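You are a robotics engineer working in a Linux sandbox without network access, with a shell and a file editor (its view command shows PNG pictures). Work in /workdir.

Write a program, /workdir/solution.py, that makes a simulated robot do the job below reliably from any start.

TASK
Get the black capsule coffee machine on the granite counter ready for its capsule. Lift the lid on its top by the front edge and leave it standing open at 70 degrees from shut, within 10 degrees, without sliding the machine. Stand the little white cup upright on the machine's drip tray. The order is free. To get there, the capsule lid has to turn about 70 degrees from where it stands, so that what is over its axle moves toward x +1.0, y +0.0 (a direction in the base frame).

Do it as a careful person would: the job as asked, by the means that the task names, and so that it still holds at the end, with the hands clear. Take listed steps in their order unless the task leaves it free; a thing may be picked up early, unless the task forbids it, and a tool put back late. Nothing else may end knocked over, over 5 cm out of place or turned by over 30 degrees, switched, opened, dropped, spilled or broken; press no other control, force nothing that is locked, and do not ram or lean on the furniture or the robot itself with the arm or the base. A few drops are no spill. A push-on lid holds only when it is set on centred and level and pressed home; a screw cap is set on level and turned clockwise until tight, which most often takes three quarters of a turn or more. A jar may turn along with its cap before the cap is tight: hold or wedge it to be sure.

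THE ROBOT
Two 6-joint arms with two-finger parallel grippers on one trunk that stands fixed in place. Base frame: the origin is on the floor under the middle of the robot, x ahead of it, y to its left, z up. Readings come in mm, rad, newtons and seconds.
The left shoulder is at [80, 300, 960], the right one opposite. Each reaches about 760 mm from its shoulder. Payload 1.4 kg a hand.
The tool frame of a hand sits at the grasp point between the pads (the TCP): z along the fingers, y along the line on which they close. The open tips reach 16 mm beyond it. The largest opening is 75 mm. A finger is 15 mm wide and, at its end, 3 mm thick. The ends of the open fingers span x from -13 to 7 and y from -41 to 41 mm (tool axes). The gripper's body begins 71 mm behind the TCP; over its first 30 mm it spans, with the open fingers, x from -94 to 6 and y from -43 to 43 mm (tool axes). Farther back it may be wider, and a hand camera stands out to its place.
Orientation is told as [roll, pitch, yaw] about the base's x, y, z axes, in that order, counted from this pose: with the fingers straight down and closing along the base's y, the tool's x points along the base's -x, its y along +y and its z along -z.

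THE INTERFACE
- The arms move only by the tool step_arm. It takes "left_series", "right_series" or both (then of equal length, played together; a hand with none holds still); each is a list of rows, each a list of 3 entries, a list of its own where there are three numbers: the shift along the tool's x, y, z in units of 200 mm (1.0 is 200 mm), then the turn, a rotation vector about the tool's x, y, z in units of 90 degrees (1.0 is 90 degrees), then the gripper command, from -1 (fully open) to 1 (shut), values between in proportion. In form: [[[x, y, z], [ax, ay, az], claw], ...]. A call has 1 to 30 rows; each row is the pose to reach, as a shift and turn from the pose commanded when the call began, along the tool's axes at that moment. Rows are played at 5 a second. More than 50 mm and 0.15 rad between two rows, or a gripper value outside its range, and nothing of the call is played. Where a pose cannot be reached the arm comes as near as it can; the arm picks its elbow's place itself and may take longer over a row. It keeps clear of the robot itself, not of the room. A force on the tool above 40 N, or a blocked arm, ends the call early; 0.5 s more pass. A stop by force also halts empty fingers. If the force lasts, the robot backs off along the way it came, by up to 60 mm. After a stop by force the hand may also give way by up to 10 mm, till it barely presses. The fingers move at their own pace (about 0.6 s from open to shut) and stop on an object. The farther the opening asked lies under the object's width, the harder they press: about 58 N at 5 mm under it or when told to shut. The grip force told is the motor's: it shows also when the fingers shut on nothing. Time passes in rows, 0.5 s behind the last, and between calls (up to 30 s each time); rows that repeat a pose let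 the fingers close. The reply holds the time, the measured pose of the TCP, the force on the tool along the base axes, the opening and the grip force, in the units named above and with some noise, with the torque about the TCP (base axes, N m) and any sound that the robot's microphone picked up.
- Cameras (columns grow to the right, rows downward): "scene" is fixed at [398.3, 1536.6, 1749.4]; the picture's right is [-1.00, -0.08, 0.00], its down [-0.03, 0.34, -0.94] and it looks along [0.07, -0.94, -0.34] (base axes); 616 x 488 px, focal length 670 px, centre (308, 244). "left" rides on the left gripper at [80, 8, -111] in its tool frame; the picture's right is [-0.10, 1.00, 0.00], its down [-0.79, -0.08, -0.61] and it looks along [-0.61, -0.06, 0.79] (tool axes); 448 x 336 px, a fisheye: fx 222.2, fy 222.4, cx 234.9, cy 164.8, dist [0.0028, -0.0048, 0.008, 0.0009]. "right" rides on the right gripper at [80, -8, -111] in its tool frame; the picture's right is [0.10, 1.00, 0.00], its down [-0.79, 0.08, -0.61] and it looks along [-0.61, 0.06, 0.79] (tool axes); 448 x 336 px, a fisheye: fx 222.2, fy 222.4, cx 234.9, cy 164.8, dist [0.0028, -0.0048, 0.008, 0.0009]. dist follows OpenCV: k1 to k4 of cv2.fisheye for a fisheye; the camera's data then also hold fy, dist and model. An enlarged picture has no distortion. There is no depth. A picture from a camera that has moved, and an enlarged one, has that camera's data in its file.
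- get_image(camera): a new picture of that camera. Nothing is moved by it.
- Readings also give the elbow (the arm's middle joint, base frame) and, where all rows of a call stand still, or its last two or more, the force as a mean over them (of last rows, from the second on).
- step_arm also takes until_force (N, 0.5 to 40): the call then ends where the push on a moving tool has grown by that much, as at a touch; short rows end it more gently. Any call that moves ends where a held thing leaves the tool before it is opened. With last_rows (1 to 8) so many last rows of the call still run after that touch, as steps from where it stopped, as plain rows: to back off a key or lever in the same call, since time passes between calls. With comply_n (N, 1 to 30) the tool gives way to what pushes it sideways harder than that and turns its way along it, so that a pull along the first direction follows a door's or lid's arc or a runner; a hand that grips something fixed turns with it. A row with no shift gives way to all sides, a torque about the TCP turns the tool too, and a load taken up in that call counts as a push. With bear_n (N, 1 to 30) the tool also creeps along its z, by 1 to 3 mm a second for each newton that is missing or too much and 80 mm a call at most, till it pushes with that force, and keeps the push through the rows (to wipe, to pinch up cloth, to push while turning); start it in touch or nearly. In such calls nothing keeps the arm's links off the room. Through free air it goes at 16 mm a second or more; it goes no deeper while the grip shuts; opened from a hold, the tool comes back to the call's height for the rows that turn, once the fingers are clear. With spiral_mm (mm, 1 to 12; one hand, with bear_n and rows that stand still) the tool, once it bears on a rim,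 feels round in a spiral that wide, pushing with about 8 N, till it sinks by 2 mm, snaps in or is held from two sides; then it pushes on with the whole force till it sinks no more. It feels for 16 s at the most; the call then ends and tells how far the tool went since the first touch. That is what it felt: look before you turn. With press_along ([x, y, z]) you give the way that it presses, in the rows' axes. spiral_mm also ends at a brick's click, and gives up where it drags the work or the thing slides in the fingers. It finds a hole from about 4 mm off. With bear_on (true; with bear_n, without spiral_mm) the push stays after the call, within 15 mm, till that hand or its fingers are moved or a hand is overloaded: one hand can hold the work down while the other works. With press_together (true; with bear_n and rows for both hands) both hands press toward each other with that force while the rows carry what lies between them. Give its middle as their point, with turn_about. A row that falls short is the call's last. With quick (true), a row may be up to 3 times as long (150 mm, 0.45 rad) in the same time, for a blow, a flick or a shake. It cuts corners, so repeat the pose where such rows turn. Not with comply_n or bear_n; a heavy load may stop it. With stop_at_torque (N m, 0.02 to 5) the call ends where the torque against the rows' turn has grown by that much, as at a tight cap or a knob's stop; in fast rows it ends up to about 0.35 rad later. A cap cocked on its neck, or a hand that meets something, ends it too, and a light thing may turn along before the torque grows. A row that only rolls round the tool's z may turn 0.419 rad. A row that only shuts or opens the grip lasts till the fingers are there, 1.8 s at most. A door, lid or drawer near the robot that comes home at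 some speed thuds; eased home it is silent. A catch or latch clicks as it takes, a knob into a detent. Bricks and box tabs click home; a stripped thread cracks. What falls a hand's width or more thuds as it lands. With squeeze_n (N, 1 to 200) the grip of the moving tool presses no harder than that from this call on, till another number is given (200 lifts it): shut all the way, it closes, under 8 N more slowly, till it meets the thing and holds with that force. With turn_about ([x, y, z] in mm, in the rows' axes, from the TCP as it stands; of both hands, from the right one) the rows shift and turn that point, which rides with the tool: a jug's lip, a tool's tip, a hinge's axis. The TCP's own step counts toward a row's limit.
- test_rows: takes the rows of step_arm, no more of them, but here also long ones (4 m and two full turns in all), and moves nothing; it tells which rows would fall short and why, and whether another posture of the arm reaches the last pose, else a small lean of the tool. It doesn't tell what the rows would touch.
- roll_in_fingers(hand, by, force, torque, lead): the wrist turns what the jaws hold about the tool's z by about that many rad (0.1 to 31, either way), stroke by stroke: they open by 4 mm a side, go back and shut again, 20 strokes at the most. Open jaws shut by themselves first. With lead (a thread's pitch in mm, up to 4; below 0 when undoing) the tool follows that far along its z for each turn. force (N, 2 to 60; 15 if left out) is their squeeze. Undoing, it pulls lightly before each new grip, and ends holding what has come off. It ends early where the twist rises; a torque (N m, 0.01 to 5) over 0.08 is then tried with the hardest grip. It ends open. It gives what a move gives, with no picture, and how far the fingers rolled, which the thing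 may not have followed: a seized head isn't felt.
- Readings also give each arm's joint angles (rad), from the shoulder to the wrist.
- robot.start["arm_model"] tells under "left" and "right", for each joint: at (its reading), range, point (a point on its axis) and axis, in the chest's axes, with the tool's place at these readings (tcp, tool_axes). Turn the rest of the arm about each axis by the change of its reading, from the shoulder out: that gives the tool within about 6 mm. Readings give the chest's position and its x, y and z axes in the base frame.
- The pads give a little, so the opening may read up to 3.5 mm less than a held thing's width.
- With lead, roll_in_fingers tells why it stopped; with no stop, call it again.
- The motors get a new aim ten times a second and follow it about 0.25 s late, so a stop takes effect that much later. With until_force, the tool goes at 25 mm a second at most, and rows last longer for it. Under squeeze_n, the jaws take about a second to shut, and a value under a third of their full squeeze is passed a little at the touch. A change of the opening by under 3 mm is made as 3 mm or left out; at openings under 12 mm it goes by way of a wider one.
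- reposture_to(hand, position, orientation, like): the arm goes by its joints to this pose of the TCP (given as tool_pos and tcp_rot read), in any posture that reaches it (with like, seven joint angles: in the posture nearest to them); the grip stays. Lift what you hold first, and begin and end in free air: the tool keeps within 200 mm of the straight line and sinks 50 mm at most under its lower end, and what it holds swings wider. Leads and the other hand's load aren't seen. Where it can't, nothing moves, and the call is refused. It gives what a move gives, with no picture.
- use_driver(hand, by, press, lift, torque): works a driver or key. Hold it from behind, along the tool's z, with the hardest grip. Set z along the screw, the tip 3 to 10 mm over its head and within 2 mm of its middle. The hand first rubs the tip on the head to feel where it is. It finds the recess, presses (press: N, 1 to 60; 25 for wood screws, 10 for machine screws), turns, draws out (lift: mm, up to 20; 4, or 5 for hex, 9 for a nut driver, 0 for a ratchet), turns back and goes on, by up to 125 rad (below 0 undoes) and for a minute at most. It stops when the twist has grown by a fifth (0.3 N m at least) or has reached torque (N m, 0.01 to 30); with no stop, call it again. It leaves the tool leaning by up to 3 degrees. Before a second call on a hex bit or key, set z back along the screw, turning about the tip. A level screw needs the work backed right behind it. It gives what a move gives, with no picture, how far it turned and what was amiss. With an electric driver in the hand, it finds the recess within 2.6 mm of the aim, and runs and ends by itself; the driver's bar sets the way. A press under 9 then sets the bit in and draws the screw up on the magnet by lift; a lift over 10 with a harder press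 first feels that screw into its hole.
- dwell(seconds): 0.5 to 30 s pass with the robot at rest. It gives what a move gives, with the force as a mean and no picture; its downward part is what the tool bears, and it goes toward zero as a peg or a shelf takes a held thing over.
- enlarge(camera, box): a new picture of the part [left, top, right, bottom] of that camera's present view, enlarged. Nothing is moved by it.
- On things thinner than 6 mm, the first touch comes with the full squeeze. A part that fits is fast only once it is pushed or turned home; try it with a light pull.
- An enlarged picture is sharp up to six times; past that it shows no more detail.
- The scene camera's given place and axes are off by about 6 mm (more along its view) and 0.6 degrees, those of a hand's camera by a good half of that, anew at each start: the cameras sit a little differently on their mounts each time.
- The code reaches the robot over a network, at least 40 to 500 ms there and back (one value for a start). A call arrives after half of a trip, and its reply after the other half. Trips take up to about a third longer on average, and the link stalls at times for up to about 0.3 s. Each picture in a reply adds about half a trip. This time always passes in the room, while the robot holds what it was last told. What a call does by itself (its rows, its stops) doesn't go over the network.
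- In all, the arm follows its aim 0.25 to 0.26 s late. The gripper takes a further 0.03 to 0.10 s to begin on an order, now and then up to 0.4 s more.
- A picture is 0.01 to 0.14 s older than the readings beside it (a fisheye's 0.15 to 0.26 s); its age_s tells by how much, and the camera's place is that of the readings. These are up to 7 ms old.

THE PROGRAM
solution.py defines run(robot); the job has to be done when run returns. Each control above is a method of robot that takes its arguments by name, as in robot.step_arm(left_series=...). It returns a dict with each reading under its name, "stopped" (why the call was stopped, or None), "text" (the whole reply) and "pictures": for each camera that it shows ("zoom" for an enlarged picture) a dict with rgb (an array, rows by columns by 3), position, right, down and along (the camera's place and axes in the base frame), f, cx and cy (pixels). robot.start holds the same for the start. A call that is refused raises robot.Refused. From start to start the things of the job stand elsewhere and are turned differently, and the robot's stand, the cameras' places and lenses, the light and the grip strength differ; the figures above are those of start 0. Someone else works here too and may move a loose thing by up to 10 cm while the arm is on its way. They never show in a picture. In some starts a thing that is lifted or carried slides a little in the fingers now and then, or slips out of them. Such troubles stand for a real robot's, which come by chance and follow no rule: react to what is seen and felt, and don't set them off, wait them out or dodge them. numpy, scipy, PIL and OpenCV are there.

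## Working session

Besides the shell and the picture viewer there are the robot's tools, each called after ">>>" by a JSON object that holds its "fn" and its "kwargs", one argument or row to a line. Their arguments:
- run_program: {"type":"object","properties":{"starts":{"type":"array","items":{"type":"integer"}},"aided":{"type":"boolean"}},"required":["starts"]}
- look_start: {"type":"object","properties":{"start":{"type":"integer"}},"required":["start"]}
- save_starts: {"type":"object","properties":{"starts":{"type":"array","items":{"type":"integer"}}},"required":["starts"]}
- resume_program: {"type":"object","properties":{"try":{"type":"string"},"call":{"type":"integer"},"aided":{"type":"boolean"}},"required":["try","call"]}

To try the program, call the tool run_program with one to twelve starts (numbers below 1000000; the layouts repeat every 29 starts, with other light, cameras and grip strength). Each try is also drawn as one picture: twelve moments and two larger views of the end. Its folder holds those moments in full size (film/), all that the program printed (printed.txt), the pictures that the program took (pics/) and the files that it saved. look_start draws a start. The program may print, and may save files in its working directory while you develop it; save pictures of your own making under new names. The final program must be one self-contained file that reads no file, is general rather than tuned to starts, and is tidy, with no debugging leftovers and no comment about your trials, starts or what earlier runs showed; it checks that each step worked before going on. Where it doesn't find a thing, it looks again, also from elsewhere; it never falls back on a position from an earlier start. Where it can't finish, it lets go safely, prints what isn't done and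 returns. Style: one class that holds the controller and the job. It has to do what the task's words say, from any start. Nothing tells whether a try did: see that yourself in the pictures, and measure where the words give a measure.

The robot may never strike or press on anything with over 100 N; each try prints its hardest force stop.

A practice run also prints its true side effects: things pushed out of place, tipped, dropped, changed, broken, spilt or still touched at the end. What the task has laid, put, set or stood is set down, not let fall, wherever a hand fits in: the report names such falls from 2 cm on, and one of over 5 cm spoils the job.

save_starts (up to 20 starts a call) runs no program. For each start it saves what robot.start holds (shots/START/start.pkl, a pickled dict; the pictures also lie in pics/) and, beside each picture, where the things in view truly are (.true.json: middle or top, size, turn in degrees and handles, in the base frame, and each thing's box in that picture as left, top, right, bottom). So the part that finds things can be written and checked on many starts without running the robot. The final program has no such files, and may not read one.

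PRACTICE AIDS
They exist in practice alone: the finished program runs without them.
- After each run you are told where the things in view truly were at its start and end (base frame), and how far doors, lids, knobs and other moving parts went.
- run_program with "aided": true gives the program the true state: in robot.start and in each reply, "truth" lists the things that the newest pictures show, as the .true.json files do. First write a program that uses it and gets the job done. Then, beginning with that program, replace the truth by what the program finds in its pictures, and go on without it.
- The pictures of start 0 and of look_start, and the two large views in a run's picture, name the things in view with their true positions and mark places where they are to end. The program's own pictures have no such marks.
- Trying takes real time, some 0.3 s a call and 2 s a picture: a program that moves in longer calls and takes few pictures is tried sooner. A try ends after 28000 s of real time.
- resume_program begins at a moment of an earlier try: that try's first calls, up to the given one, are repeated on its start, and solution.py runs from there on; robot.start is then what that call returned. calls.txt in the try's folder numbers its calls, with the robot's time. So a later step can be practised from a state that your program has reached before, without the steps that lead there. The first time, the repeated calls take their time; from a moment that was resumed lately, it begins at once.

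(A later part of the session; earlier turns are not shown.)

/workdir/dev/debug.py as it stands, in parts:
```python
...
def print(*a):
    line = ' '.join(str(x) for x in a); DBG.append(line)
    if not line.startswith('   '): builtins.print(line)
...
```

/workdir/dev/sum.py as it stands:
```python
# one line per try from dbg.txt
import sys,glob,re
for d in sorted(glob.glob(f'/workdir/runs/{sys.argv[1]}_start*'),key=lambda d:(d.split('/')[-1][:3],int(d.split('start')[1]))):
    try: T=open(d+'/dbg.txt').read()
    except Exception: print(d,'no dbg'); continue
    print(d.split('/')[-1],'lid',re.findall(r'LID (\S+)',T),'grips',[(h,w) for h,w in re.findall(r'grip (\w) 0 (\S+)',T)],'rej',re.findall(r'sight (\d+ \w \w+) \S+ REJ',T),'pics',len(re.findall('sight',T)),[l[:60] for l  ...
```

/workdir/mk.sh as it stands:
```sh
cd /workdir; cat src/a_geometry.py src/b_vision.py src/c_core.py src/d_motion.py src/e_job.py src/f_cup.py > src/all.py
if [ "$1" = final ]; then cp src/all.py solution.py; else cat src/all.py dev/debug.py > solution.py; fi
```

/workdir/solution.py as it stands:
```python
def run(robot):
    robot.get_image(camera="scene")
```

```bash
cd /workdir && sh mk.sh; cat > dev/spread.py <<'E'
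import sys,glob,re
import numpy as np
for pat in sys.argv[1:]:
  for d in sorted(glob.glob(f'/workdir/runs/{pat}_start*'),key=lambda d:int(d.split('start')[1])):
    try: T=open(d+'/dbg.txt').read()
    except Exception: continue
    rows=re.findall(r'grip l (55|59|63|67|71|75.0) (\S+) \S+ \[\s*(\S+)\s+(\S+)\s+(\S+?)\s*\] F \[\s*(\S+)\s+(\S+)\s+(\S+?)\s*\]',T)
    out=[];cur=[]
    for r in rows:
        if r[0]=='55': cur=[];out.append(cur)
        if len(cur)<6 and out: cur.append(r)
    for cur in out:
        print(d.split('/')[-1].replace('start',''),'short',' '.join('%4.1f'%(float(r[0])-float(r[1])) for r in cur),' x',' '.join('%4.1f'%float(r[2]) for r in cur),' z',' '.join('%3.0f'%float(r[4]) for r in cur),' Fx',' '.join('%3.0f'%float(r[5]) for r in cur))
E
python dev/spread.py 031 035 036
```

```text
031_12 short  0.0  0.1  1.8 -0.1  0.0  0.5  x 57.5 58.3 58.5 60.4 60.9 61.7  z 239 240 241 243 245 246  Fx  -6  -6  -6  -4  -1  -2
031_13 short  0.2  0.3  1.4  0.6  0.2  0.4  x 61.0 61.5 62.0 62.9 63.9 64.6  z 236 238 239 241 243 244  Fx  -0  -3  -5  -3  -2  -2
031_15 short  0.2  0.1  1.7 -0.2  0.5  0.8  x 58.9 59.7 60.1 61.1 61.7 62.4  z 237 238 239 241 243 244  Fx  -6  -5  -2  -2  -1  -4
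031_16 short  0.0  0.1  2.2  0.1  0.6  0.4  x 56.2 56.9 57.2 58.7 59.6 60.6  z 238 239 240 242 244 246  Fx  -7  -7  -8  -4  -3  -4
031_17 short  0.0  0.0  1.3  4.0  0.2  0.9  x 59.0 59.9 60.2 59.9 60.9 61.3  z 238 239 241 241 244 245  Fx   0   1  -1  -2  -0   2
031_19 short  0.0  0.2  1.4  0.5  0.0  0.6  x 60.9 61.4 62.0 62.5 63.6 64.2  z 236 238 239 240 242 244  Fx  -3  -3  -4  -1  -1  -2
031_22 short  0.0  0.0  1.6 -0.3 -0.1  0.2  x 57.4 58.0 58.4 59.6 60.5 61.5  z 239 240 241 243 244 246  Fx  -4  -4  -8  -3  -6  -3
031_23 short -0.1  0.1  1.8 -0.3  0.3  0.5  x 58.7 59.1 59.4 60.5 61.6 62.4  z 237 238 239 242 243 245  Fx  -6  -1  -6  -4  -2  -3
031_25 short  0.0  0.1  1.1  3.7  0.0  0.5  x 55.4 56.0 56.3 56.1 56.6 57.1  z 241 242 243 243 246 248  Fx  -1  -0  -2  -2   0   0
031_26 short  0.3  0.2  1.3  0.5  0.9  0.6  x 59.6 60.2 60.5 61.2 61.9 62.7  z 235 237 238 240 242 243  Fx  -5  -4  -5  -3  -4  -2
035_13 short  0.0  0.3  1.6 -0.1  0.2  0.6  x 60.4 61.0 61.5 62.7 63.1 63.8  z 238 239 240 242 244 245  Fx  -5  -1  -4  -1  -3  -1
035_25 short  0.0 -0.1  1.2  0.2  0.7  0.3  x 55.5 56.0 56.2 57.1 57.7 58.3  z 240 242 242 244 246 248  Fx  -1  -0  -2   0  -0  -1
035_28 short  0.2  0.2  2.1  0.2  0.7  0.5  x 57.7 59.1 59.2 60.3 61.2 62.0  z 238 239 240 242 244 245  Fx  -6  -6  -4  -1  -1  -1
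036_41 short  0.0  0.0  1.9  0.0  0.2  0.7  x 57.4 58.1 58.6 60.3 61.0 61.7  z 238 240 240 243 244 246  Fx  -5  -6  -3  -1  -1   1
036_42 short -0.1  0.0  1.4  0.8 -0.3  0.5  x 59.4 60.3 60.5 61.6 62.6 62.9  z 236 237 238 240 242 244  Fx  -4  -3  -5  -3  -3  -5
036_44 short -0.2 -0.2  2.2  0.2  0.6  0.6  x 56.7 57.3 57.6 58.8 59.6 60.7  z 238 239 240 242 244 246  Fx  -6  -5  -9  -6  -3  -6
036_45 short  0.2  0.2  1.9  0.0  0.4  0.9  x 58.1 58.6 59.1 60.3 60.9 61.6  z 239 240 241 243 245 246  Fx  -4   0  -4  -4  -6  -3
036_47 short  0.3  0.4  0.8  3.4  0.7  0.4  x 60.2 60.8 61.3 61.2 62.2 63.0  z 237 238 239 240 242 244  Fx  -3  -2  -1  -3  -1   1
036_50 short  0.1  0.1  1.6 -0.3  0.0  0.3  x 56.8 57.3 57.3 58.2 58.8 59.0  z 239 240 241 243 244 246  Fx  -2   0  -1  -0   1  -2
036_53 short -0.1  0.0  0.9  3.9  0.3  0.5  x 58.1 58.9 58.9 58.7 60.0 60.4  z 238 240 240 241 244 246  Fx   3   1  -2  -0   3  -0
036_56 short  0.2  0.5  1.5  4.0  0.5  1.0  x 59.9 60.5 60.8 60.7 62.3 63.1  z 237 238 239 239 243 244  Fx  -3  -3  -1  -3  -0  -4
036_62 short  0.2  0.1  1.5 -0.3  0.0  0.2  x 58.8 59.2 59.5 61.2 61.9 62.7  z 239 240 241 243 245 246  Fx  -7  -2  -4  -2   0  -1
036_65 short  0.1  1.1  1.4  1.7  0.1  0.4  x 61.6 61.4 59.6 57.0 59.4 60.3  z 236 237 238 239 241 243  Fx  -5  -5  -2  -7  -2  -4
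```

>>> {"fn": "run_program", "kwargs": {
  "starts": [87,88,89,90,92,93,95,96,97,98]
}}

```text
start 87: the program ran to its end; ended at 272 s after 151 calls; force stops 0; side effects: none; picture: runs/042_start87/film.png
truly, at the start (base frame, mm): capsule lid middle [608.0, 100.0, 1139.0], turned to -0.0 degrees (shut 0.0, open 75.0); espresso cup middle [510.0, -213.0, 944.0], turned -179.0 degrees; coffee machine drip tray top [557.0, 100.0, 932.0], turned -90.0 degrees; detergent drawer middle [545.0, -315.0, 795.0], slid to 0.0 (shut 0.0, open 150.0); washer program dial middle [476.0, -492.0, 805.0], turned to -0.0 degrees (shut 0.0, open 310.0); mild roast capsule middle [670.0, -200.0, 928.0], turned 0.0 degrees; espresso button middle [541.0, 136.0, 1102.0], slid to -0.0 (shut 0.0, open 2.0); washer hot wash button middle [484.0, -602.0, 772.0], slid to -0.0 (shut 0.0, open 2.0); long coffee button middle [541.0, 64.0, 1102.0], slid to -0.0 (shut 0.0, open 2.0); capsule coffee machine middle [667.0, 100.0, 1017.0], turned -90.0 degrees; washer fast spin button middle [484.0, -650.0, 772.0], slid to -0.0 (shut 0.0, open 2.0); utensil drawer middle [694.0, 25.0, 784.0], slid to 0.0 (shut 0.0, open 440.0); washer extra rinse button middle [484.0, -698.0, 772.0], slid to -0.0 (shut 0.0, open 2.0); water tank middle [780.0, 100.0, 1012.0], turned -90.0 degrees
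truly, at the end (base frame, mm): capsule lid middle [654.0, 100.0, 1182.0], turned to 69.4 degrees (shut 0.0, open 75.0); espresso cup middle [541.0, 99.0, 960.0], turned 179.0 degrees; coffee machine drip tray top [557.0, 100.0, 932.0], turned -90.0 degrees; espresso button middle [541.0, 136.0, 1102.0], slid to -0.0 (shut 0.0, open 2.0); long coffee button middle [541.0, 64.0, 1102.0], slid to -0.0 (shut 0.0, open 2.0); mild roast capsule middle [670.0, -200.0, 928.0], turned 0.0 degrees; capsule coffee machine middle [667.0, 100.0, 1017.0], turned -90.0 degrees
truly, parts that move: capsule lid turns from 0 (shut) to 75 (open) degrees: -0 at the start, -0 to 69.4 on the way, 69.4 at the end; detergent drawer slides from 0 (shut) to 150 (open) mm: 0 at the start, 0 to 0 on the way, 0 at the end; washer program dial turns from 0 (shut) to 310 (open) degrees: -0 at the start, -0 to -0 on the way, -0 at the end; espresso button slides from 0 (shut) to 2 (open) mm: -0 at the start, -0 to -0 on the way, -0 at the end; washer hot wash button slides from 0 (shut) to 2 (open) mm: -0 at the start, -0 to -0 on the way, -0 at the end; long coffee button slides from 0 (shut) to 2 (open) mm: -0 at the start, -0 to -0 on the way, -0 at the end; washer fast spin button slides from 0 (shut) to 2 (open) mm: -0 at the start, -0 to -0 on the way, -0 at the end; utensil drawer slides from 0 (shut) to 440 (open) mm: 0 at the start, 0 to 0 on the way, 0 at the end
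The lid stands open at 70 degrees.
The cup stands on the drip tray.

start 88: the program ran to its end; ended at 276 s after 151 calls; force stops 0; side effects: none; picture: runs/042_start88/film.png
truly, at the start (base frame, mm): capsule lid middle [608.0, 100.0, 1139.0], turned to -0.0 degrees (shut 0.0, open 75.0); espresso cup middle [536.0, -39.0, 944.0], turned -93.0 degrees; coffee machine drip tray top [557.0, 100.0, 932.0], turned -90.0 degrees; detergent drawer middle [545.0, -315.0, 795.0], slid to 0.0 (shut 0.0, open 150.0); washer program dial middle [476.0, -492.0, 805.0], turned to -0.0 degrees (shut 0.0, open 310.0); washer hot wash button middle [484.0, -602.0, 772.0], slid to -0.0 (shut 0.0, open 2.0); capsule coffee machine middle [667.0, 100.0, 1017.0], turned -90.0 degrees; washer fast spin button middle [484.0, -650.0, 772.0], slid to -0.0 (shut 0.0, open 2.0); utensil drawer middle [694.0, 25.0, 784.0], slid to 0.0 (shut 0.0, open 440.0); washer extra rinse button middle [484.0, -698.0, 772.0], slid to -0.0 (shut 0.0, open 2.0); water tank middle [780.0, 100.0, 1012.0], turned -90.0 degrees
truly, at the end (base frame, mm): capsule lid middle [656.0, 100.0, 1182.0], turned to 70.9 degrees (shut 0.0, open 75.0); espresso cup middle [545.0, 97.0, 960.0], turned -166.0 degrees; coffee machine drip tray top [557.0, 100.0, 932.0], turned -90.0 degrees; espresso button middle [541.0, 136.0, 1102.0], slid to -0.0 (shut 0.0, open 2.0); long coffee button middle [541.0, 64.0, 1102.0], slid to -0.0 (shut 0.0, open 2.0); mild roast capsule middle [670.0, -200.0, 928.0], turned 0.0 degrees; capsule coffee machine middle [667.0, 100.0, 1017.0], turned -90.0 degrees
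truly, parts that move: capsule lid turns from 0 (shut) to 75 (open) degrees: -0 at the start, -0 to 70.9 on the way, 70.9 at the end; detergent drawer slides from 0 (shut) to 150 (open) mm: 0 at the start, 0 to 0 on the way, 0 at the end; washer program dial turns from 0 (shut) to 310 (open) degrees: -0 at the start, -0 to -0 on the way, -0 at the end; washer hot wash button slides from 0 (shut) to 2 (open) mm: -0 at the start, -0 to -0 on the way, -0 at the end; washer fast spin button slides from 0 (shut) to 2 (open) mm: -0 at the start, -0 to -0 on the way, -0 at the end; utensil drawer slides from 0 (shut) to 440 (open) mm: 0 at the start, 0 to 0 on the way, 0 at the end; washer extra rinse button slides from 0 (shut) to 2 (open) mm: -0 at the start, -0 to -0 on the way, -0 at the end; espresso button slides from 0 (shut) to 2 (open) mm: -0 at the start, -0 to -0 on the way, -0 at the end
The cup is no longer where it stood.
The lid stands open at 72 degrees.
The cup stands on the drip tray.

start 89: the program ran to its end; ended at 180 s after 112 calls; force stops 0; side effects: none; picture: runs/042_start89/film.png
truly, at the start (base frame, mm): capsule lid middle [608.0, 100.0, 1139.0], turned to -0.0 degrees (shut 0.0, open 75.0); espresso cup middle [506.0, -206.0, 944.0], turned -130.0 degrees; coffee machine drip tray top [557.0, 100.0, 932.0], turned -90.0 degrees; detergent drawer middle [545.0, -315.0, 795.0], slid to 0.0 (shut 0.0, open 150.0); washer program dial middle [476.0, -492.0, 805.0], turned to -0.0 degrees (shut 0.0, open 310.0); capsule coffee machine middle [667.0, 100.0, 1017.0], turned -90.0 degrees; washer hot wash button middle [484.0, -602.0, 772.0], slid to -0.0 (shut 0.0, open 2.0); mild roast capsule middle [670.0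, -200.0, 928.0], turned 0.0 degrees; washer fast spin button middle [484.0, -650.0, 772.0], slid to -0.0 (shut 0.0, open 2.0); utensil drawer middle [694.0, 25.0, 784.0], slid to 0.0 (shut 0.0, open 440.0); water tank middle [780.0, 100.0, 1012.0], turned -90.0 degrees; washer extra rinse button middle [484.0, -698.0, 772.0], slid to -0.0 (shut 0.0, open 2.0)
truly, at the end (base frame, mm): capsule lid middle [654.0, 99.0, 1182.0], turned to 68.8 degrees (shut 0.0, open 75.0); espresso cup middle [555.0, 100.0, 960.0], turned -157.0 degrees; coffee machine drip tray top [557.0, 99.0, 932.0], turned -90.0 degrees; espresso button middle [541.0, 135.0, 1102.0], slid to -0.0 (shut 0.0, open 2.0); long coffee button middle [542.0, 63.0, 1102.0], slid to -0.0 (shut 0.0, open 2.0); mild roast capsule middle [670.0, -200.0, 928.0], turned 0.0 degrees; capsule coffee machine middle [667.0, 100.0, 1017.0], turned -90.0 degrees
truly, parts that move: capsule lid turns from 0 (shut) to 75 (open) degrees: -0 at the start, -0 to 68.8 on the way, 68.8 at the end; detergent drawer slides from 0 (shut) to 150 (open) mm: 0 at the start, 0 to 0 on the way, 0 at the end; washer program dial turns from 0 (shut) to 310 (open) degrees: -0 at the start, -0 to -0 on the way, -0 at the end; washer hot wash button slides from 0 (shut) to 2 (open) mm: -0 at the start, -0 to -0 on the way, -0 at the end; washer fast spin button slides from 0 (shut) to 2 (open) mm: -0 at the start, -0 to -0 on the way, -0 at the end; utensil drawer slides from 0 (shut) to 440 (open) mm: 0 at the start, 0 to 0 on the way, 0 at the end; washer extra rinse button slides from 0 (shut) to 2 (open) mm: -0 at the start, -0 to -0 on the way, -0 at the end; espresso button slides from 0 (shut) to 2 (open) mm: -0 at the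 start, -0 to -0 on the way, -0 at the end
The cup has slid 26 mm down in the fingers.
The lid stands open at 69 degrees.
The cup stands on the drip tray.

start 90: the program ran to its end; ended at 277 s after 136 calls; force stops 0; side effects: none; picture: runs/042_start90/film.png
truly, at the start (base frame, mm): capsule lid middle [608.0, 100.0, 1139.0], turned to -0.0 degrees (shut 0.0, open 75.0); espresso cup middle [561.0, -88.0, 944.0], turned -92.0 degrees; coffee machine drip tray top [557.0, 100.0, 932.0], turned -90.0 degrees; detergent drawer middle [545.0, -315.0, 795.0], slid to 0.0 (shut 0.0, open 150.0); washer program dial middle [476.0, -492.0, 805.0], turned to -0.0 degrees (shut 0.0, open 310.0); mild roast capsule middle [670.0, -200.0, 928.0], turned 0.0 degrees; washer hot wash button middle [484.0, -602.0, 772.0], slid to -0.0 (shut 0.0, open 2.0); capsule coffee machine middle [667.0, 100.0, 1017.0], turned -90.0 degrees; washer fast spin button middle [484.0, -650.0, 772.0], slid to -0.0 (shut 0.0, open 2.0); utensil drawer middle [694.0, 25.0, 784.0], slid to 0.0 (shut 0.0, open 440.0); washer extra rinse button middle [484.0, -698.0, 772.0], slid to -0.0 (shut 0.0, open 2.0); water tank middle [780.0, 100.0, 1012.0], turned -90.0 degrees
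truly, at the end (base frame, mm): capsule lid middle [657.0, 100.0, 1182.0], turned to 71.8 degrees (shut 0.0, open 75.0); espresso cup middle [563.0, 95.0, 960.0], turned -11.0 degrees; coffee machine drip tray top [557.0, 100.0, 932.0], turned -90.0 degrees; espresso button middle [541.0, 136.0, 1102.0], slid to -0.0 (shut 0.0, open 2.0); long coffee button middle [541.0, 64.0, 1102.0], slid to -0.0 (shut 0.0, open 2.0); mild roast capsule middle [670.0, -200.0, 928.0], turned 0.0 degrees; capsule coffee machine middle [667.0, 100.0, 1017.0], turned -90.0 degrees
truly, parts that move: capsule lid turns from 0 (shut) to 75 (open) degrees: -0 at the start, -0 to 71.8 on the way, 71.8 at the end; detergent drawer slides from 0 (shut) to 150 (open) mm: 0 at the start, 0 to 0 on the way, 0 at the end; washer program dial turns from 0 (shut) to 310 (open) degrees: -0 at the start, -0 to -0 on the way, -0 at the end; washer hot wash button slides from 0 (shut) to 2 (open) mm: -0 at the start, -0 to -0 on the way, -0 at the end; washer fast spin button slides from 0 (shut) to 2 (open) mm: -0 at the start, -0 to -0 on the way, -0 at the end; utensil drawer slides from 0 (shut) to 440 (open) mm: 0 at the start, 0 to 0 on the way, 0 at the end; washer extra rinse button slides from 0 (shut) to 2 (open) mm: -0 at the start, -0 to -0 on the way, -0 at the end; espresso button slides from 0 (shut) to 2 (open) mm: -0 at the start, -0 to -0 on the way, -0 at the end
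The lid stands open at 73 degrees.
The cup stands on the drip tray.

start 92: the program ran to its end; ended at 235 s after 131 calls; force stops 0; side effects: none; picture: runs/042_start92/film.png
truly, at the start (base frame, mm): capsule lid middle [608.0, 100.0, 1139.0], turned to -0.0 degrees (shut 0.0, open 75.0); espresso cup middle [548.0, -191.0, 944.0], turned -87.0 degrees; coffee machine drip tray top [557.0, 100.0, 932.0], turned -90.0 degrees; detergent drawer middle [545.0, -315.0, 795.0], slid to 0.0 (shut 0.0, open 150.0); washer program dial middle [476.0, -492.0, 805.0], turned to -0.0 degrees (shut 0.0, open 310.0); mild roast capsule middle [670.0, -200.0, 928.0], turned 0.0 degrees; washer hot wash button middle [484.0, -602.0, 772.0], slid to -0.0 (shut 0.0, open 2.0); capsule coffee machine middle [667.0, 100.0, 1017.0], turned -90.0 degrees; washer fast spin button middle [484.0, -650.0, 772.0], slid to -0.0 (shut 0.0, open 2.0); utensil drawer middle [694.0, 25.0, 784.0], slid to 0.0 (shut 0.0, open 440.0); washer extra rinse button middle [484.0, -698.0, 772.0], slid to -0.0 (shut 0.0, open 2.0); water tank middle [780.0, 100.0, 1012.0], turned -90.0 degrees
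truly, at the end (base frame, mm): capsule lid middle [656.0, 100.0, 1182.0], turned to 71.4 degrees (shut 0.0, open 75.0); espresso cup middle [560.0, 97.0, 960.0], turned 3.0 degrees; coffee machine drip tray top [557.0, 99.0, 932.0], turned -90.0 degrees; espresso button middle [541.0, 135.0, 1102.0], slid to -0.0 (shut 0.0, open 2.0); long coffee button middle [541.0, 63.0, 1102.0], slid to -0.0 (shut 0.0, open 2.0); mild roast capsule middle [670.0, -200.0, 928.0], turned 0.0 degrees; capsule coffee machine middle [667.0, 100.0, 1017.0], turned -90.0 degrees
truly, parts that move: capsule lid turns from 0 (shut) to 75 (open) degrees: -0 at the start, -0 to 71.4 on the way, 71.4 at the end; detergent drawer slides from 0 (shut) to 150 (open) mm: 0 at the start, 0 to 0 on the way, 0 at the end; washer program dial turns from 0 (shut) to 310 (open) degrees: -0 at the start, -0 to -0 on the way, -0 at the end; washer hot wash button slides from 0 (shut) to 2 (open) mm: -0 at the start, -0 to -0 on the way, -0 at the end; washer fast spin button slides from 0 (shut) to 2 (open) mm: -0 at the start, -0 to -0 on the way, -0 at the end; utensil drawer slides from 0 (shut) to 440 (open) mm: 0 at the start, 0 to 0 on the way, 0 at the end; washer extra rinse button slides from 0 (shut) to 2 (open) mm: -0 at the start, -0 to -0 on the way, -0 at the end; espresso button slides from 0 (shut) to 2 (open) mm: -0 at the start, -0 to -0 on the way, -0 at the end
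The lid stands open at 72 degrees.
The cup stands on the drip tray.

start 93: the program ran to its end; ended at 222 s after 106 calls; force stops 0; side effects: none; picture: runs/042_start93/film.png
truly, at the start (base frame, mm): capsule lid middle [608.0, 200.0, 1139.0], turned to -0.0 degrees (shut 0.0, open 75.0); espresso cup middle [522.0, -87.0, 944.0], turned -37.0 degrees; coffee machine drip tray top [557.0, 200.0, 932.0], turned -90.0 degrees; washer program dial middle [476.0, -392.0, 805.0], turned to -0.0 degrees (shut 0.0, open 310.0); detergent drawer middle [545.0, -215.0, 795.0], slid to 0.0 (shut 0.0, open 150.0); washer hot wash button middle [484.0, -502.0, 772.0], slid to -0.0 (shut 0.0, open 2.0); washer fast spin button middle [484.0, -550.0, 772.0], slid to -0.0 (shut 0.0, open 2.0); long coffee button middle [541.0, 164.0, 1102.0], slid to -0.0 (shut 0.0, open 2.0); capsule coffee machine middle [667.0, 200.0, 1017.0], turned -90.0 degrees; washer extra rinse button middle [484.0, -598.0, 772.0], slid to -0.0 (shut 0.0, open 2.0); mild roast capsule middle [670.0, -100.0, 928.0], turned 0.0 degrees; utensil drawer middle [694.0, 125.0, 784.0], slid to 0.0 (shut 0.0, open 440.0); washer power button middle [484.0, -662.0, 830.0], slid to -0.0 (shut 0.0, open 2.0); washer start button middle [484.0, -662.0, 785.0], slid to -0.0 (shut 0.0, open 2.0); water tank middle [780.0, 200.0, 1012.0], turned -90.0 degrees; foil drawer middle [694.0, 125.0, 625.0], slid to 0.0 (shut 0.0, open 440.0)
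truly, at the end (base frame, mm): capsule lid middle [655.0, 200.0, 1182.0], turned to 69.5 degrees (shut 0.0, open 75.0); espresso cup middle [564.0, 194.0, 960.0], turned -27.0 degrees; coffee machine drip tray top [557.0, 200.0, 932.0], turned -90.0 degrees; espresso button middle [541.0, 235.0, 1102.0], slid to -0.0 (shut 0.0, open 2.0); long coffee button middle [541.0, 163.0, 1102.0], slid to -0.0 (shut 0.0, open 2.0); capsule coffee machine middle [667.0, 200.0, 1017.0], turned -90.0 degrees; detergent drawer middle [545.0, -215.0, 795.0], slid to 0.0 (shut 0.0, open 150.0); mild roast capsule middle [670.0, -100.0, 928.0], turned 0.0 degrees; water tank middle [780.0, 200.0, 1012.0], turned -90.0 degrees
truly, parts that move: capsule lid turns from 0 (shut) to 75 (open) degrees: -0 at the start, -0 to 69.5 on the way, 69.5 at the end; washer program dial turns from 0 (shut) to 310 (open) degrees: -0 at the start, -0 to -0 on the way, -0 at the end; detergent drawer slides from 0 (shut) to 150 (open) mm: 0 at the start, 0 to 0 on the way, 0 at the end; washer hot wash button slides from 0 (shut) to 2 (open) mm: -0 at the start, -0 to -0 on the way, -0 at the end; washer fast spin button slides from 0 (shut) to 2 (open) mm: -0 at the start, -0 to -0 on the way, -0 at the end; long coffee button slides from 0 (shut) to 2 (open) mm: -0 at the start, -0 to -0 on the way, -0 at the end; washer extra rinse button slides from 0 (shut) to 2 (open) mm: -0 at the start, -0 to -0 on the way, -0 at the end; utensil drawer slides from 0 (shut) to 440 (open) mm: 0 at the start, 0 to 0 on the way, 0 at the end
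The left arm stopped early: out of reach
The lid stands open at 70 degrees.
The cup stands on the drip tray.

start 95: the program ran to its end; ended at 198 s after 102 calls; force stops 0; side effects: none; picture: runs/042_start95/film.png
truly, at the start (base frame, mm): capsule lid middle [608.0, 100.0, 1139.0], turned to -0.0 degrees (shut 0.0, open 75.0); espresso cup middle [508.0, -29.0, 944.0], turned 138.0 degrees; coffee machine drip tray top [557.0, 100.0, 932.0], turned -90.0 degrees; detergent drawer middle [545.0, -315.0, 795.0], slid to 0.0 (shut 0.0, open 150.0); washer program dial middle [476.0, -492.0, 805.0], turned to -0.0 degrees (shut 0.0, open 310.0); mild roast capsule middle [670.0, -200.0, 928.0], turned 0.0 degrees; washer hot wash button middle [484.0, -602.0, 772.0], slid to -0.0 (shut 0.0, open 2.0); capsule coffee machine middle [667.0, 100.0, 1017.0], turned -90.0 degrees; washer fast spin button middle [484.0, -650.0, 772.0], slid to -0.0 (shut 0.0, open 2.0); utensil drawer middle [694.0, 25.0, 784.0], slid to 0.0 (shut 0.0, open 440.0); washer extra rinse button middle [484.0, -698.0, 772.0], slid to -0.0 (shut 0.0, open 2.0); water tank middle [780.0, 100.0, 1012.0], turned -90.0 degrees
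truly, at the end (base frame, mm): capsule lid middle [654.0, 100.0, 1182.0], turned to 69.2 degrees (shut 0.0, open 75.0); espresso cup middle [545.0, 99.0, 960.0], turned 173.0 degrees; coffee machine drip tray top [557.0, 100.0, 932.0], turned -90.0 degrees; espresso button middle [541.0, 136.0, 1102.0], slid to -0.0 (shut 0.0, open 2.0); long coffee button middle [541.0, 64.0, 1102.0], slid to -0.0 (shut 0.0, open 2.0); mild roast capsule middle [670.0, -200.0, 928.0], turned 0.0 degrees; capsule coffee machine middle [667.0, 100.0, 1017.0], turned -90.0 degrees
truly, parts that move: capsule lid turns from 0 (shut) to 75 (open) degrees: -0 at the start, -0 to 69.2 on the way, 69.2 at the end; detergent drawer slides from 0 (shut) to 150 (open) mm: 0 at the start, 0 to 0 on the way, 0 at the end; washer program dial turns from 0 (shut) to 310 (open) degrees: -0 at the start, -0 to -0 on the way, -0 at the end; washer hot wash button slides from 0 (shut) to 2 (open) mm: -0 at the start, -0 to -0 on the way, -0 at the end; washer fast spin button slides from 0 (shut) to 2 (open) mm: -0 at the start, -0 to -0 on the way, -0 at the end; utensil drawer slides from 0 (shut) to 440 (open) mm: 0 at the start, 0 to 0 on the way, 0 at the end; washer extra rinse button slides from 0 (shut) to 2 (open) mm: -0 at the start, -0 to -0 on the way, -0 at the end; espresso button slides from 0 (shut) to 2 (open) mm: -0 at the start, -0 to -0 on the way, -0 at the end
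The lid stands open at 70 degrees.
The cup stands on the drip tray.

start 96: the program ran to its end; ended at 216 s after 130 calls; force stops 0; side effects: none; picture: runs/042_start96/film.png
truly, at the start (base frame, mm): capsule lid middle [608.0, 100.0, 1139.0], turned to -0.0 degrees (shut 0.0, open 75.0); espresso cup middle [545.0, -61.0, 944.0], turned 159.0 degrees; coffee machine drip tray top [557.0, 100.0, 932.0], turned -90.0 degrees; detergent drawer middle [545.0, -315.0, 795.0], slid to 0.0 (shut 0.0, open 150.0); washer program dial middle [476.0, -492.0, 805.0], turned to -0.0 degrees (shut 0.0, open 310.0); mild roast capsule middle [670.0, -200.0, 928.0], turned 0.0 degrees; washer hot wash button middle [484.0, -602.0, 772.0], slid to -0.0 (shut 0.0, open 2.0); long coffee button middle [541.0, 64.0, 1102.0], slid to -0.0 (shut 0.0, open 2.0); capsule coffee machine middle [667.0, 100.0, 1017.0], turned -90.0 degrees; washer fast spin button middle [484.0, -650.0, 772.0], slid to -0.0 (shut 0.0, open 2.0); utensil drawer middle [694.0, 25.0, 784.0], slid to 0.0 (shut 0.0, open 440.0); washer extra rinse button middle [484.0, -698.0, 772.0], slid to -0.0 (shut 0.0, open 2.0); water tank middle [780.0, 100.0, 1012.0], turned -90.0 degrees
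truly, at the end (base frame, mm): capsule lid middle [655.0, 100.0, 1182.0], turned to 70.2 degrees (shut 0.0, open 75.0); espresso cup middle [543.0, 98.0, 960.0], turned 178.0 degrees; coffee machine drip tray top [557.0, 100.0, 932.0], turned -90.0 degrees; espresso button middle [541.0, 135.0, 1102.0], slid to -0.0 (shut 0.0, open 2.0); long coffee button middle [541.0, 63.0, 1102.0], slid to -0.0 (shut 0.0, open 2.0); mild roast capsule middle [670.0, -200.0, 928.0], turned 0.0 degrees; capsule coffee machine middle [667.0, 100.0, 1017.0], turned -90.0 degrees
truly, parts that move: capsule lid turns from 0 (shut) to 75 (open) degrees: -0 at the start, -0 to 70.2 on the way, 70.2 at the end; detergent drawer slides from 0 (shut) to 150 (open) mm: 0 at the start, 0 to 0 on the way, 0 at the end; washer program dial turns from 0 (shut) to 310 (open) degrees: -0 at the start, -0 to -0 on the way, -0 at the end; washer hot wash button slides from 0 (shut) to 2 (open) mm: -0 at the start, -0 to -0 on the way, -0 at the end; long coffee button slides from 0 (shut) to 2 (open) mm: -0 at the start, -0 to -0 on the way, -0 at the end; washer fast spin button slides from 0 (shut) to 2 (open) mm: -0 at the start, -0 to -0 on the way, -0 at the end; utensil drawer slides from 0 (shut) to 440 (open) mm: 0 at the start, 0 to 0 on the way, 0 at the end; washer extra rinse button slides from 0 (shut) to 2 (open) mm: -0 at the start, -0 to -0 on the way, -0 at the end
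The lid stands open at 71 degrees.
The cup stands on the drip tray.

start 97: the program ran to its end; ended at 178 s after 105 calls; force stops 0; side effects: none; picture: runs/042_start97/film.png
truly, at the start (base frame, mm): capsule lid middle [608.0, 100.0, 1139.0], turned to -0.0 degrees (shut 0.0, open 75.0); espresso cup middle [525.0, -51.0, 944.0], turned -156.0 degrees; coffee machine drip tray top [557.0, 100.0, 932.0], turned -90.0 degrees; detergent drawer middle [545.0, -315.0, 795.0], slid to 0.0 (shut 0.0, open 150.0); washer program dial middle [476.0, -492.0, 805.0], turned to -0.0 degrees (shut 0.0, open 310.0); washer hot wash button middle [484.0, -602.0, 772.0], slid to -0.0 (shut 0.0, open 2.0); capsule coffee machine middle [667.0, 100.0, 1017.0], turned -90.0 degrees; washer fast spin button middle [484.0, -650.0, 772.0], slid to -0.0 (shut 0.0, open 2.0); utensil drawer middle [694.0, 25.0, 784.0], slid to 0.0 (shut 0.0, open 440.0); washer extra rinse button middle [484.0, -698.0, 772.0], slid to -0.0 (shut 0.0, open 2.0); water tank middle [780.0, 100.0, 1012.0], turned -90.0 degrees
truly, at the end (base frame, mm): capsule lid middle [654.0, 100.0, 1182.0], turned to 68.9 degrees (shut 0.0, open 75.0); espresso cup middle [542.0, 94.0, 960.0], turned -171.0 degrees; coffee machine drip tray top [557.0, 100.0, 932.0], turned -90.0 degrees; espresso button middle [541.0, 136.0, 1102.0], slid to -0.0 (shut 0.0, open 2.0); long coffee button middle [541.0, 64.0, 1102.0], slid to -0.0 (shut 0.0, open 2.0); mild roast capsule middle [670.0, -200.0, 928.0], turned 0.0 degrees; capsule coffee machine middle [667.0, 100.0, 1017.0], turned -90.0 degrees
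truly, parts that move: capsule lid turns from 0 (shut) to 75 (open) degrees: -0 at the start, -0 to 68.9 on the way, 68.9 at the end; detergent drawer slides from 0 (shut) to 150 (open) mm: 0 at the start, 0 to 0 on the way, 0 at the end; washer program dial turns from 0 (shut) to 310 (open) degrees: -0 at the start, -0 to -0 on the way, -0 at the end; washer hot wash button slides from 0 (shut) to 2 (open) mm: -0 at the start, -0 to -0 on the way, -0 at the end; washer fast spin button slides from 0 (shut) to 2 (open) mm: -0 at the start, -0 to -0 on the way, -0 at the end; utensil drawer slides from 0 (shut) to 440 (open) mm: 0 at the start, 0 to 0 on the way, 0 at the end; washer extra rinse button slides from 0 (shut) to 2 (open) mm: -0 at the start, -0 to -0 on the way, -0 at the end; espresso button slides from 0 (shut) to 2 (open) mm: -0 at the start, -0 to -0 on the way, -0 at the end
The left arm stopped early: out of reach
The lid stands open at 70 degrees.
The cup stands on the drip tray.

start 98: the program ran to its end; ended at 234 s after 139 calls; force stops 0; side effects: none; picture: runs/042_start98/film.png
truly, at the start (base frame, mm): capsule lid middle [608.0, 100.0, 1139.0], turned to -0.0 degrees (shut 0.0, open 75.0); espresso cup middle [509.0, -189.0, 944.0], turned 131.0 degrees; coffee machine drip tray top [557.0, 100.0, 932.0], turned -90.0 degrees; detergent drawer middle [545.0, -315.0, 795.0], slid to 0.0 (shut 0.0, open 150.0); washer program dial middle [476.0, -492.0, 805.0], turned to -0.0 degrees (shut 0.0, open 310.0); mild roast capsule middle [670.0, -200.0, 928.0], turned 0.0 degrees; washer hot wash button middle [484.0, -602.0, 772.0], slid to -0.0 (shut 0.0, open 2.0); capsule coffee machine middle [667.0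, 100.0, 1017.0], turned -90.0 degrees; washer fast spin button middle [484.0, -650.0, 772.0], slid to -0.0 (shut 0.0, open 2.0); utensil drawer middle [694.0, 25.0, 784.0], slid to 0.0 (shut 0.0, open 440.0); washer extra rinse button middle [484.0, -698.0, 772.0], slid to -0.0 (shut 0.0, open 2.0); water tank middle [780.0, 100.0, 1012.0], turned -90.0 degrees
truly, at the end (base frame, mm): capsule lid middle [656.0, 100.0, 1182.0], turned to 70.9 degrees (shut 0.0, open 75.0); espresso cup middle [552.0, 104.0, 960.0], turned 157.0 degrees; coffee machine drip tray top [557.0, 100.0, 932.0], turned -90.0 degrees; espresso button middle [541.0, 136.0, 1102.0], slid to -0.0 (shut 0.0, open 2.0); long coffee button middle [541.0, 64.0, 1102.0], slid to -0.0 (shut 0.0, open 2.0); mild roast capsule middle [670.0, -200.0, 928.0], turned 0.0 degrees; capsule coffee machine middle [667.0, 100.0, 1017.0], turned -90.0 degrees
truly, parts that move: capsule lid turns from 0 (shut) to 75 (open) degrees: -0 at the start, -0 to 70.9 on the way, 70.9 at the end; detergent drawer slides from 0 (shut) to 150 (open) mm: 0 at the start, 0 to 0 on the way, 0 at the end; washer program dial turns from 0 (shut) to 310 (open) degrees: -0 at the start, -0 to -0 on the way, -0 at the end; washer hot wash button slides from 0 (shut) to 2 (open) mm: -0 at the start, -0 to -0 on the way, -0 at the end; washer fast spin button slides from 0 (shut) to 2 (open) mm: -0 at the start, -0 to -0 on the way, -0 at the end; utensil drawer slides from 0 (shut) to 440 (open) mm: 0 at the start, 0 to 0 on the way, 0 at the end; washer extra rinse button slides from 0 (shut) to 2 (open) mm: -0 at the start, -0 to -0 on the way, -0 at the end; espresso button slides from 0 (shut) to 2 (open) mm: -0 at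 the start, -0 to -0 on the way, -0 at the end
The cup has slid 17 mm down in the fingers.
The left arm stopped early: stopped in row 5 (left hand): the held thing left the tool; the commanded pose is now the measured one
The fingers have no firm hold on the cup.
The cup has slid 19 mm down in the fingers.
The lid stands open at 72 degrees.
The cup stands on the drip tray.
```

```bash
cd /workdir; python dev/sum.py 042; for s in 93 97; do echo == $s; grep -n -B6 -A8 'stopped early' runs/042_start$s/dbg.txt | cut -c1-330; done
```

```text
042_start87 lid ['0.2', '23.0', '70.2', '70.5'] grips [('r', '8.0'), ('l', '63.0')] rej ['16 r machine'] pics 41 []
042_start88 lid ['0.2', '25.3', '71.5', '71.6'] grips [('r', '7.6'), ('l', '62.1')] rej [] pics 35 ['The cup is no longer where it stood.']
042_start89 lid ['-0.0', '23.5', '69.5', '69.4'] grips [('r', '62.6')] rej [] pics 21 ['The cup has slid 26 mm down in the fingers.']
042_start90 lid ['0.2', '26.2', '72.1', '72.6'] grips [('r', '8.0'), ('l', '62.4')] rej [] pics 28 []
042_start92 lid ['0.0', '26.1', '71.6', '72.0'] grips [('r', '8.4'), ('l', '63.5')] rej [] pics 28 []
042_start93 lid ['0.3', '25.0', '70.0', '70.2'] grips [('l', '59.7')] rej [] pics 23 ['The left arm stopped early: out of reach']
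042_start95 lid ['0.1', '24.6', '69.8', '70.2'] grips [('l', '62.8')] rej ['13 l cup'] pics 20 []
042_start96 lid ['0.3', '27.8', '70.8', '71.0'] grips [('r', '8.6'), ('l', '63.7')] rej [] pics 28 []
042_start97 lid ['0.0', '24.2', '69.5', '69.8'] grips [('l', '62.3')] rej [] pics 23 ['The left arm stopped early: out of reach']
042_start98 lid ['0.3', '24.5', '71.4', '71.6'] grips [('l', '60.8'), ('r', '59.5')] rej [] pics 25 ['The cup has slid 17 mm down in the fingers.', 'The left arm stopped early: stopped in row 5 (left hand): th', 'The fingers have no firm hold on the cup.', 'The cup has slid 19 mm down in the fingers.']
== 93
13-   grip l 38 38.1 0.2 [  6.1  -7.4 268.3] F [-3.2  0.1 -2.5]
14-   slide l [ 49.   -7.  235.9] err [-0.1  0.6 -1.1] 1.3 F [-5.2  0.6 -4. ] w 38.1 t 60.0
15-   slide l [ 54.7  -7.  231.8] err [-1.3  0.3 -1.5] 2.0 F [-4.8  0.  -1.7] w 38.1 t 61.1
16-   slide l [ 54.7  -7.  231.8] err [-1.3  0.3 -1.7] 2.2 F [-2.1 -0.5  1.5] w 38.1 t 62.3
17-   grip l 50 50.0 0.0 [ 56.1  -7.2 234.6] F [ 0.8 -1.   4.8]
18-   slide l [ 58.2  -7.  236.7] err [-0.9  0.1 -1.8] 2.1 F [-6.6  1.4 -1.9] w 50.0 t 64.8
19:The left arm stopped early: out of reach
20-   grip l 55 55.1 0.2 [ 57.8  -8.3 237.8] F [ 0.  -0.2 -0.5]
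21-   grip l 59 59.1 0.3 [ 58.3  -8.2 239.1] F [-0.3 -0.4  0.1]
22-   grip l 63 61.8 0.1 [ 58.6  -8.5 240.2] F [-1.1  1.2 -0.3]
23-   grip l 67 66.7 0.0 [ 59.3  -8.4 242.1] F [ 1.  -0.2  1.1]
24-   grip l 71 70.5 0.1 [ 60.   -8.5 243.5] F [0.9 0.  1.4]
25-   grip l 75.0 74.8 0.0 [ 60.3  -8.6 245.1] F [-1.   1.  -0.6]
26-   slide l [ 93.2  -7.  265.3] err [ 1.3 -0.   4.8] 5.0 F [-9.7  0.8 -8.4] w 74.8 t 79.3
27-   slide l [ 33.1  -6.7 313.3] err [-1.4  0.5  5.4] 5.6 F [ 1.3  1.1 -0.7] w 75.1 t 83.2
== 97
15-   slide l [ 54.7  -7.  231.8] err [-2.   0.7 -1.3] 2.5 F [-0.7 -0.4  3.2] w 38.0 t 51.3
16-   slide l [ 54.7  -7.  231.8] err [-0.8  1.3 -1.6] 2.2 F [-8.1  3.5 -3.4] w 38.0 t 52.0
17-   grip l 50 49.9 0.0 [ 56.8  -5.6 235.7] F [-0.1  0.   0. ]
18-   slide l [ 58.2  -7.  236.7] err [ 0.8  2.5 -1.4] 3.0 F [-1.4 -0.3  3.2] w 49.9 t 54.3
19-   grip l 55 54.8 0.0 [ 60.2  -4.1 236.9] F [-5.   1.  -0.8]
20-   grip l 59 58.9 0.1 [ 60.7  -4.5 239.2] F [ 2.7 -1.1  3.3]
21:The left arm stopped early: out of reach
22-   grip l 63 61.4 0.0 [ 60.7  -4.7 240.2] F [-3.7  1.5 -1.9]
23-   grip l 67 67.4 0.0 [ 62.   -5.  242.8] F [ 0.1  0.  -0.4]
24-   grip l 71 71.0 0.0 [ 63.  -5. 244.] F [ 2.6 -1.   2.8]
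25-   grip l 75.0 74.8 0.0 [ 63.4  -5.1 245.7] F [-0.4 -0.1  1.1]
26-   slide l [ 93.2  -7.  265.3] err [2.1 2.4 4.4] 5.4 F [-8.8  3.5 -7.7] w 74.9 t 65.6
27-   slide l [ 33.8  -4.7 312.6] err [-1.6 -0.3  5.5] 5.8 F [ 1.   0.  -1.4] w 75.0 t 68.7
28-   sight 8 l lid 0.87 OK [507.4  99.6 915.5   0.   24.2]
29-   LID 24.2
```

```bash
cd /workdir && for s in 89 98; do echo == $s; awk '/grip . 0 /{f=1} f' runs/042_start$s/dbg.txt | grep -v 'capsule\|find_cup\|sight' | cut -c1-170 | head -100; done
```

```text
== 89
   grip r 0 62.6 54.3 [   5.7 -299.5   32. ] F [-3.2 -0.6  1.4]
      stride [   5.5 -299.    42.3] [-2.   0.6 -3.8] 62.6
      stride [   7.  -299.7   47.2] [-0.6 -0.1  1.1] 62.6
   slide r [   7.5 -299.6   46.1] err [-0.6 -0.1  1.1] 1.3 F [ 0.5  0.8 -1. ] w 62.6 t 131.4
   pic 15
   sunk 2.0
      stride [  11.2 -261.    49.5] [-0.7  0.7 -1.3] 62.6
      stride [  20.2 -224.    62.4] [ 3.3 -0.1  8. ] 60.0
      stride [  22.5 -187.    63. ] [ 0.7 -1.1  5. ] 60.0
      stride [  26.9 -147.6   63.1] [0.1 0.4 1.5] 60.0
      stride [  30.7 -108.5   62.8] [-1.   1.6 -2.4] 60.0
   slide r [  31.7 -110.1   65.1] err [-1.   1.6 -2.4] 3.0 F [-4.7 -5.2 -0.8] w 60.0 t 139.8
   pic 16
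   sunk 26.0
The cup has slid 26 mm down in the fingers.
      stride [  32.2 -108.2   90.3] [ 0.5  1.9 -0.8] 60.0
   slide r [  31.7 -110.1   91.1] err [ 0.5  1.9 -0.8] 2.1 F [ 2.5  1.7 -4.8] w 60.0 t 141.3
   pic 17
   sunk 0.0
      stride [ 32.5 -92.1  95.2] [-0.2  0.6  4.8] 60.0
      stride [ 33.1 -77.9  89.9] [-0.1 -0.6 -0.6] 60.0
      stride [ 33.5 -61.4  90.4] [-0.2  0.5 -0.2] 60.0
      stride [ 33.4 -45.7  91.4] [-0.8  0.7  0.6] 60.0
      stride [ 35.1 -30.2  91.1] [0.4 0.7 0.2] 60.0
      stride [ 34.1 -15.5  90.9] [-1.1  0.1 -0.1] 60.0
      stride [36.6  0.3 90.6] [ 0.9  0.4 -0.6] 60.0
   slide r [35.7 -0.1 91.1] err [ 0.9  0.4 -0.5] 1.1 F [-6.5 -8.3 -2. ] w 60.0 t 148.1
   pic 18
   sunk 0.0
      stride [43.7  1.7 86.3] [0.  1.8 1.2] 60.0
   slide r [43.7 -0.1 85.1] err [0.  1.8 1.2] 2.1 F [-5.7 -6.  -1.4] w 60.0 t 149.1
   pic 19
   sunk 0.0
      stride [43.8  2.  83.7] [0.  0.2 1.3] 60.0
   slide r [43.7  1.9 82.3] err [0.  0.2 1.3] 1.4 F [-0.3  0.7  0.6] w 60.0 t 149.9
      stride [44.2  2.3 78.4] [0.5 0.4 0.1] 60.0
   slide r [43.7  1.9 78.3] err [0.5 0.4 0.1] 0.7 F [-0.6  0.7  0.4] w 60.0 t 150.7
      stride [44.4  2.2 78.1] [0.7 0.4 3.8] 60.0
   slide r [43.7  1.9 74.3] err [0.7 0.4 3.8] 3.8 F [0.4 1.6 2. ] w 60.0 t 151.4
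      stride [44.8  2.8 77.4] [1.1 1.  7. ] 60.0
   slide r [43.7  1.9 70.3] err [1.1 1.  7. ] 7.2 F [-3.2 -4.   1.4] w 60.0 t 152.2
   grip r 75.0 74.9 0.2 [44.7  2.8 76.6] F [0.8 1.2 1.1]
   slide r [-8.5  2.5 88.8] err [-2.1 -2.8 -6.4] 7.3 F [ 0.2  0.  -1.1] w 74.9 t 156.8
   LID 69.4
The lid stands open at 69 degrees.
The cup stands on the drip tray.
   cal left [-0.1 -0.1 -0.3  0.4  1.9  1.5] [-0.4  1.9  0.2  0.5  0.2  1.  -5.4  3.1  6.6]
   cal right [ 0.1  0.5 -0.2  1.5 -1.5 -3.5] [-1.  -2.  -1.4  0.7 -0.2 -0.9 -3.5  1.4 -0.8]
== 98
   grip l 0 60.8 49.8 [  12.5 -295.4   32.9] F [-3.9  3.5  0.4]
      stride [  12.2 -295.    35.2] [ -0.9   1.  -11.6] 60.8
      stride [  13.8 -296.5   52. ] [ 0.7 -0.5  5.2] 61.4
      stride [  14.6 -298.1   55.4] [ 1.4 -2.1  8.6] 60.2
      stride [  14.5 -297.6   53.3] [ 1.3 -1.6  6.5] 60.2
      stride [  14.7 -297.5   53.4] [ 1.6 -1.4  6.6] 60.2
   slide l [  13.2 -296.    46.8] err [ 1.6 -1.4  6.6] 7.0 F [-3.5  4.1  0.4] w 60.2 t 138.0
   pic 14
   sunk 17.0
The cup has slid 17 mm down in the fingers.
      stride [  13.8 -295.5   56.5] [ 0.6  0.5 -7.4] 60.2
      stride [  12.  -297.2   65.5] [-1.2 -1.2  1.7] 60.2
   slide l [  13.2 -296.    63.8] err [-1.2 -1.2  1.7] 2.4 F [ 2.  -1.2 -2.5] w 60.2 t 140.1
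   pic 15
   sunk 5.0
The left arm stopped early: stopped in row 5 (left hand): the held thing left the tool; the commanded pose is now the measured one
      stride [  16.3 -265.1   83.1] [ 0. -7. 14.] 0.0
   slide l [  32.1 -109.5   82.8] err [ -16.7 -155.4    0.3] inf F [ 0.3 -2.1  0.3] w 0.0 t 142.8
The fingers have no firm hold on the cup.
   grip l 75.0 74.9 0.0 [  16.5 -265.    83.2] F [-0.2 -0.5  0. ]
   slide l [ -30.4 -239.4   94.3] err [-0.8  0.4 -0.8] 1.2 F [ 5.6 -5.9 -1. ] w 74.9 t 147.9
   PLAN right az -40 open 75.0 grasp [-3.8  3.2 33. ] pitch 12 from [ 526.8 -191.   915.8] to [555.9  98.5 932.8] turn 40 handle [125.   11.9]
   PLAN right az -40 open 75.0 grasp [-3.8  3.2 33. ] pitch 12 from [ 524.1 -190.8  916.2] to [555.7  98.6 933.2] turn 40 handle [125.   10.1]
   stands_at True
   slide r [ -27.1 -252.9   46. ] err [-0.8  0.5  0.3] 1.0 F [-0.7  1.9  1.5] w 74.9 t 173.9
   slide r [  13.8 -286.7   33. ] err [ 0.8 -0.7 -0. ] 1.1 F [-3.4 -3.1 -1.1] w 74.9 t 178.3
   grip r 0 59.5 49.2 [  14.7 -287.2   33. ] F [-2.2 -0.6  0.2]
      stride [  13.8 -287.6   42.5] [-2.  -0.6 -4.6] 59.5
      stride [  17.5 -285.3   48.3] [1.7 1.7 1.3] 59.5
   slide r [  15.8 -287.    47. ] err [1.7 1.7 1.3] 2.7 F [ 1.4  0.3 -2.7] w 59.5 t 182.0
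   pic 20
   sunk 2.0
      stride [  19.7 -245.6   53.3] [-1.   1.6  1.1] 60.2
      stride [  22.9 -207.2   56.8] [-0.9  1.8  0.8] 60.2
      stride [  25.6 -168.7   58.9] [-1.4  2.1 -1. ] 60.2
      stride [  28.9 -137.4   64.3] [-0.7  2.9  1.4] 60.2
      stride [  30.4 -108.5   66.5] [-1.7  1.3  0.4] 60.2
   slide r [  32.1 -109.8   66. ] err [-1.7  1.3  0.4] 2.2 F [-4.1 -3.8 -0.9] w 60.2 t 190.0
   pic 21
   sunk 19.0
The cup has slid 19 mm down in the fingers.
      stride [  31.7 -108.7   81.9] [-0.4  1.1 -3.1] 60.2
   slide r [  32.1 -109.8   85. ] err [-0.4  1.1 -3.1] 3.3 F [ 0.9 -0.3 -3.2] w 60.2 t 191.4
   pic 22
   sunk 0.0
      stride [ 30.6 -91.1  85. ] [-1.7  2.   2.6] 60.2
      stride [ 31.2 -76.5  82.7] [-1.7  1.1 -0.1] 60.2
      stride [ 31.6 -61.   81.3] [-1.9  1.  -2. ] 60.2
      stride [ 32.1 -45.8  82.5] [-2.1  0.7 -1.2] 60.2
      stride [ 33.6 -28.7  85.2] [-1.2  2.3  1. ] 60.2
      stride [ 33.2 -13.8  82. ] [-2.2  1.5 -2.6] 60.2
      stride [34.2  1.5 83.9] [-1.8  1.3 -1.2] 60.2
   slide r [36.   0.2 85. ] err [-1.8  1.3 -1.2] 2.5 F [ 0.1 -2.6 -1.3] w 60.2 t 198.8
   pic 23
   sunk 1.0
      stride [41.6  2.  79.8] [-2.4  1.8  0.8] 60.2
   slide r [44.   0.2 79. ] err [-2.4  1.8  0.8] 3.1 F [-3.6 -4.9 -1.5] w 60.2 t 200.0
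   pic 24
   sunk 1.0
      stride [40.5  3.6 75.1] [-0.9  1.4 -0.7] 60.2
   slide r [41.4  2.3 75.8] err [-0.9  1.4 -0.7] 1.8 F [0.8 0.8 1.2] w 60.2 t 201.0
      stride [41.2  2.1 69.6] [-0.2 -0.1 -2.2] 60.2
   slide r [41.4  2.3 71.8] err [-0.2 -0.1 -2.2] 2.2 F [3.2 4.8 1.6] w 60.2 t 201.8
      stride [41.1  2.8 69. ] [-0.3  0.6  1.2] 60.2
   slide r [41.4  2.3 67.8] err [-0.3  0.6  1.2] 1.3 F [-0.7 -0.1  1.3] w 60.2 t 202.8
      stride [42.3  3.8 68.5] [0.8 1.5 4.7] 60.2
   slide r [41.4  2.3 63.8] err [0.8 1.5 4.7] 5.0 F [-0.1  1.1  2.1] w 60.2 t 203.6
   grip r 75.0 74.9 0.0 [42.3  3.7 68.4] F [-1.2  0.3  1.2]
   slide r [-10.8   3.3  80.8] err [-1.4  0.1 -3. ] 3.3 F [3.9 5.7 0.6] w 74.9 t 208.5
   LID 71.6
The lid stands open at 72 degrees.
The cup stands on the drip tray.
   cal left [ 0.2 -0.   0.3 -1.6  0.  -1.4] [-0.2  0.5 -0.9  1.6  1.7  0.   2.7 -1.9  0.2]
   cal right [ 0.2  0.5 -0.1  4.7 -0.4 -0.3] [-1.   0.5 -1.6  1.3  0.9 -0.6 -1.6  0.9  1.4]
```

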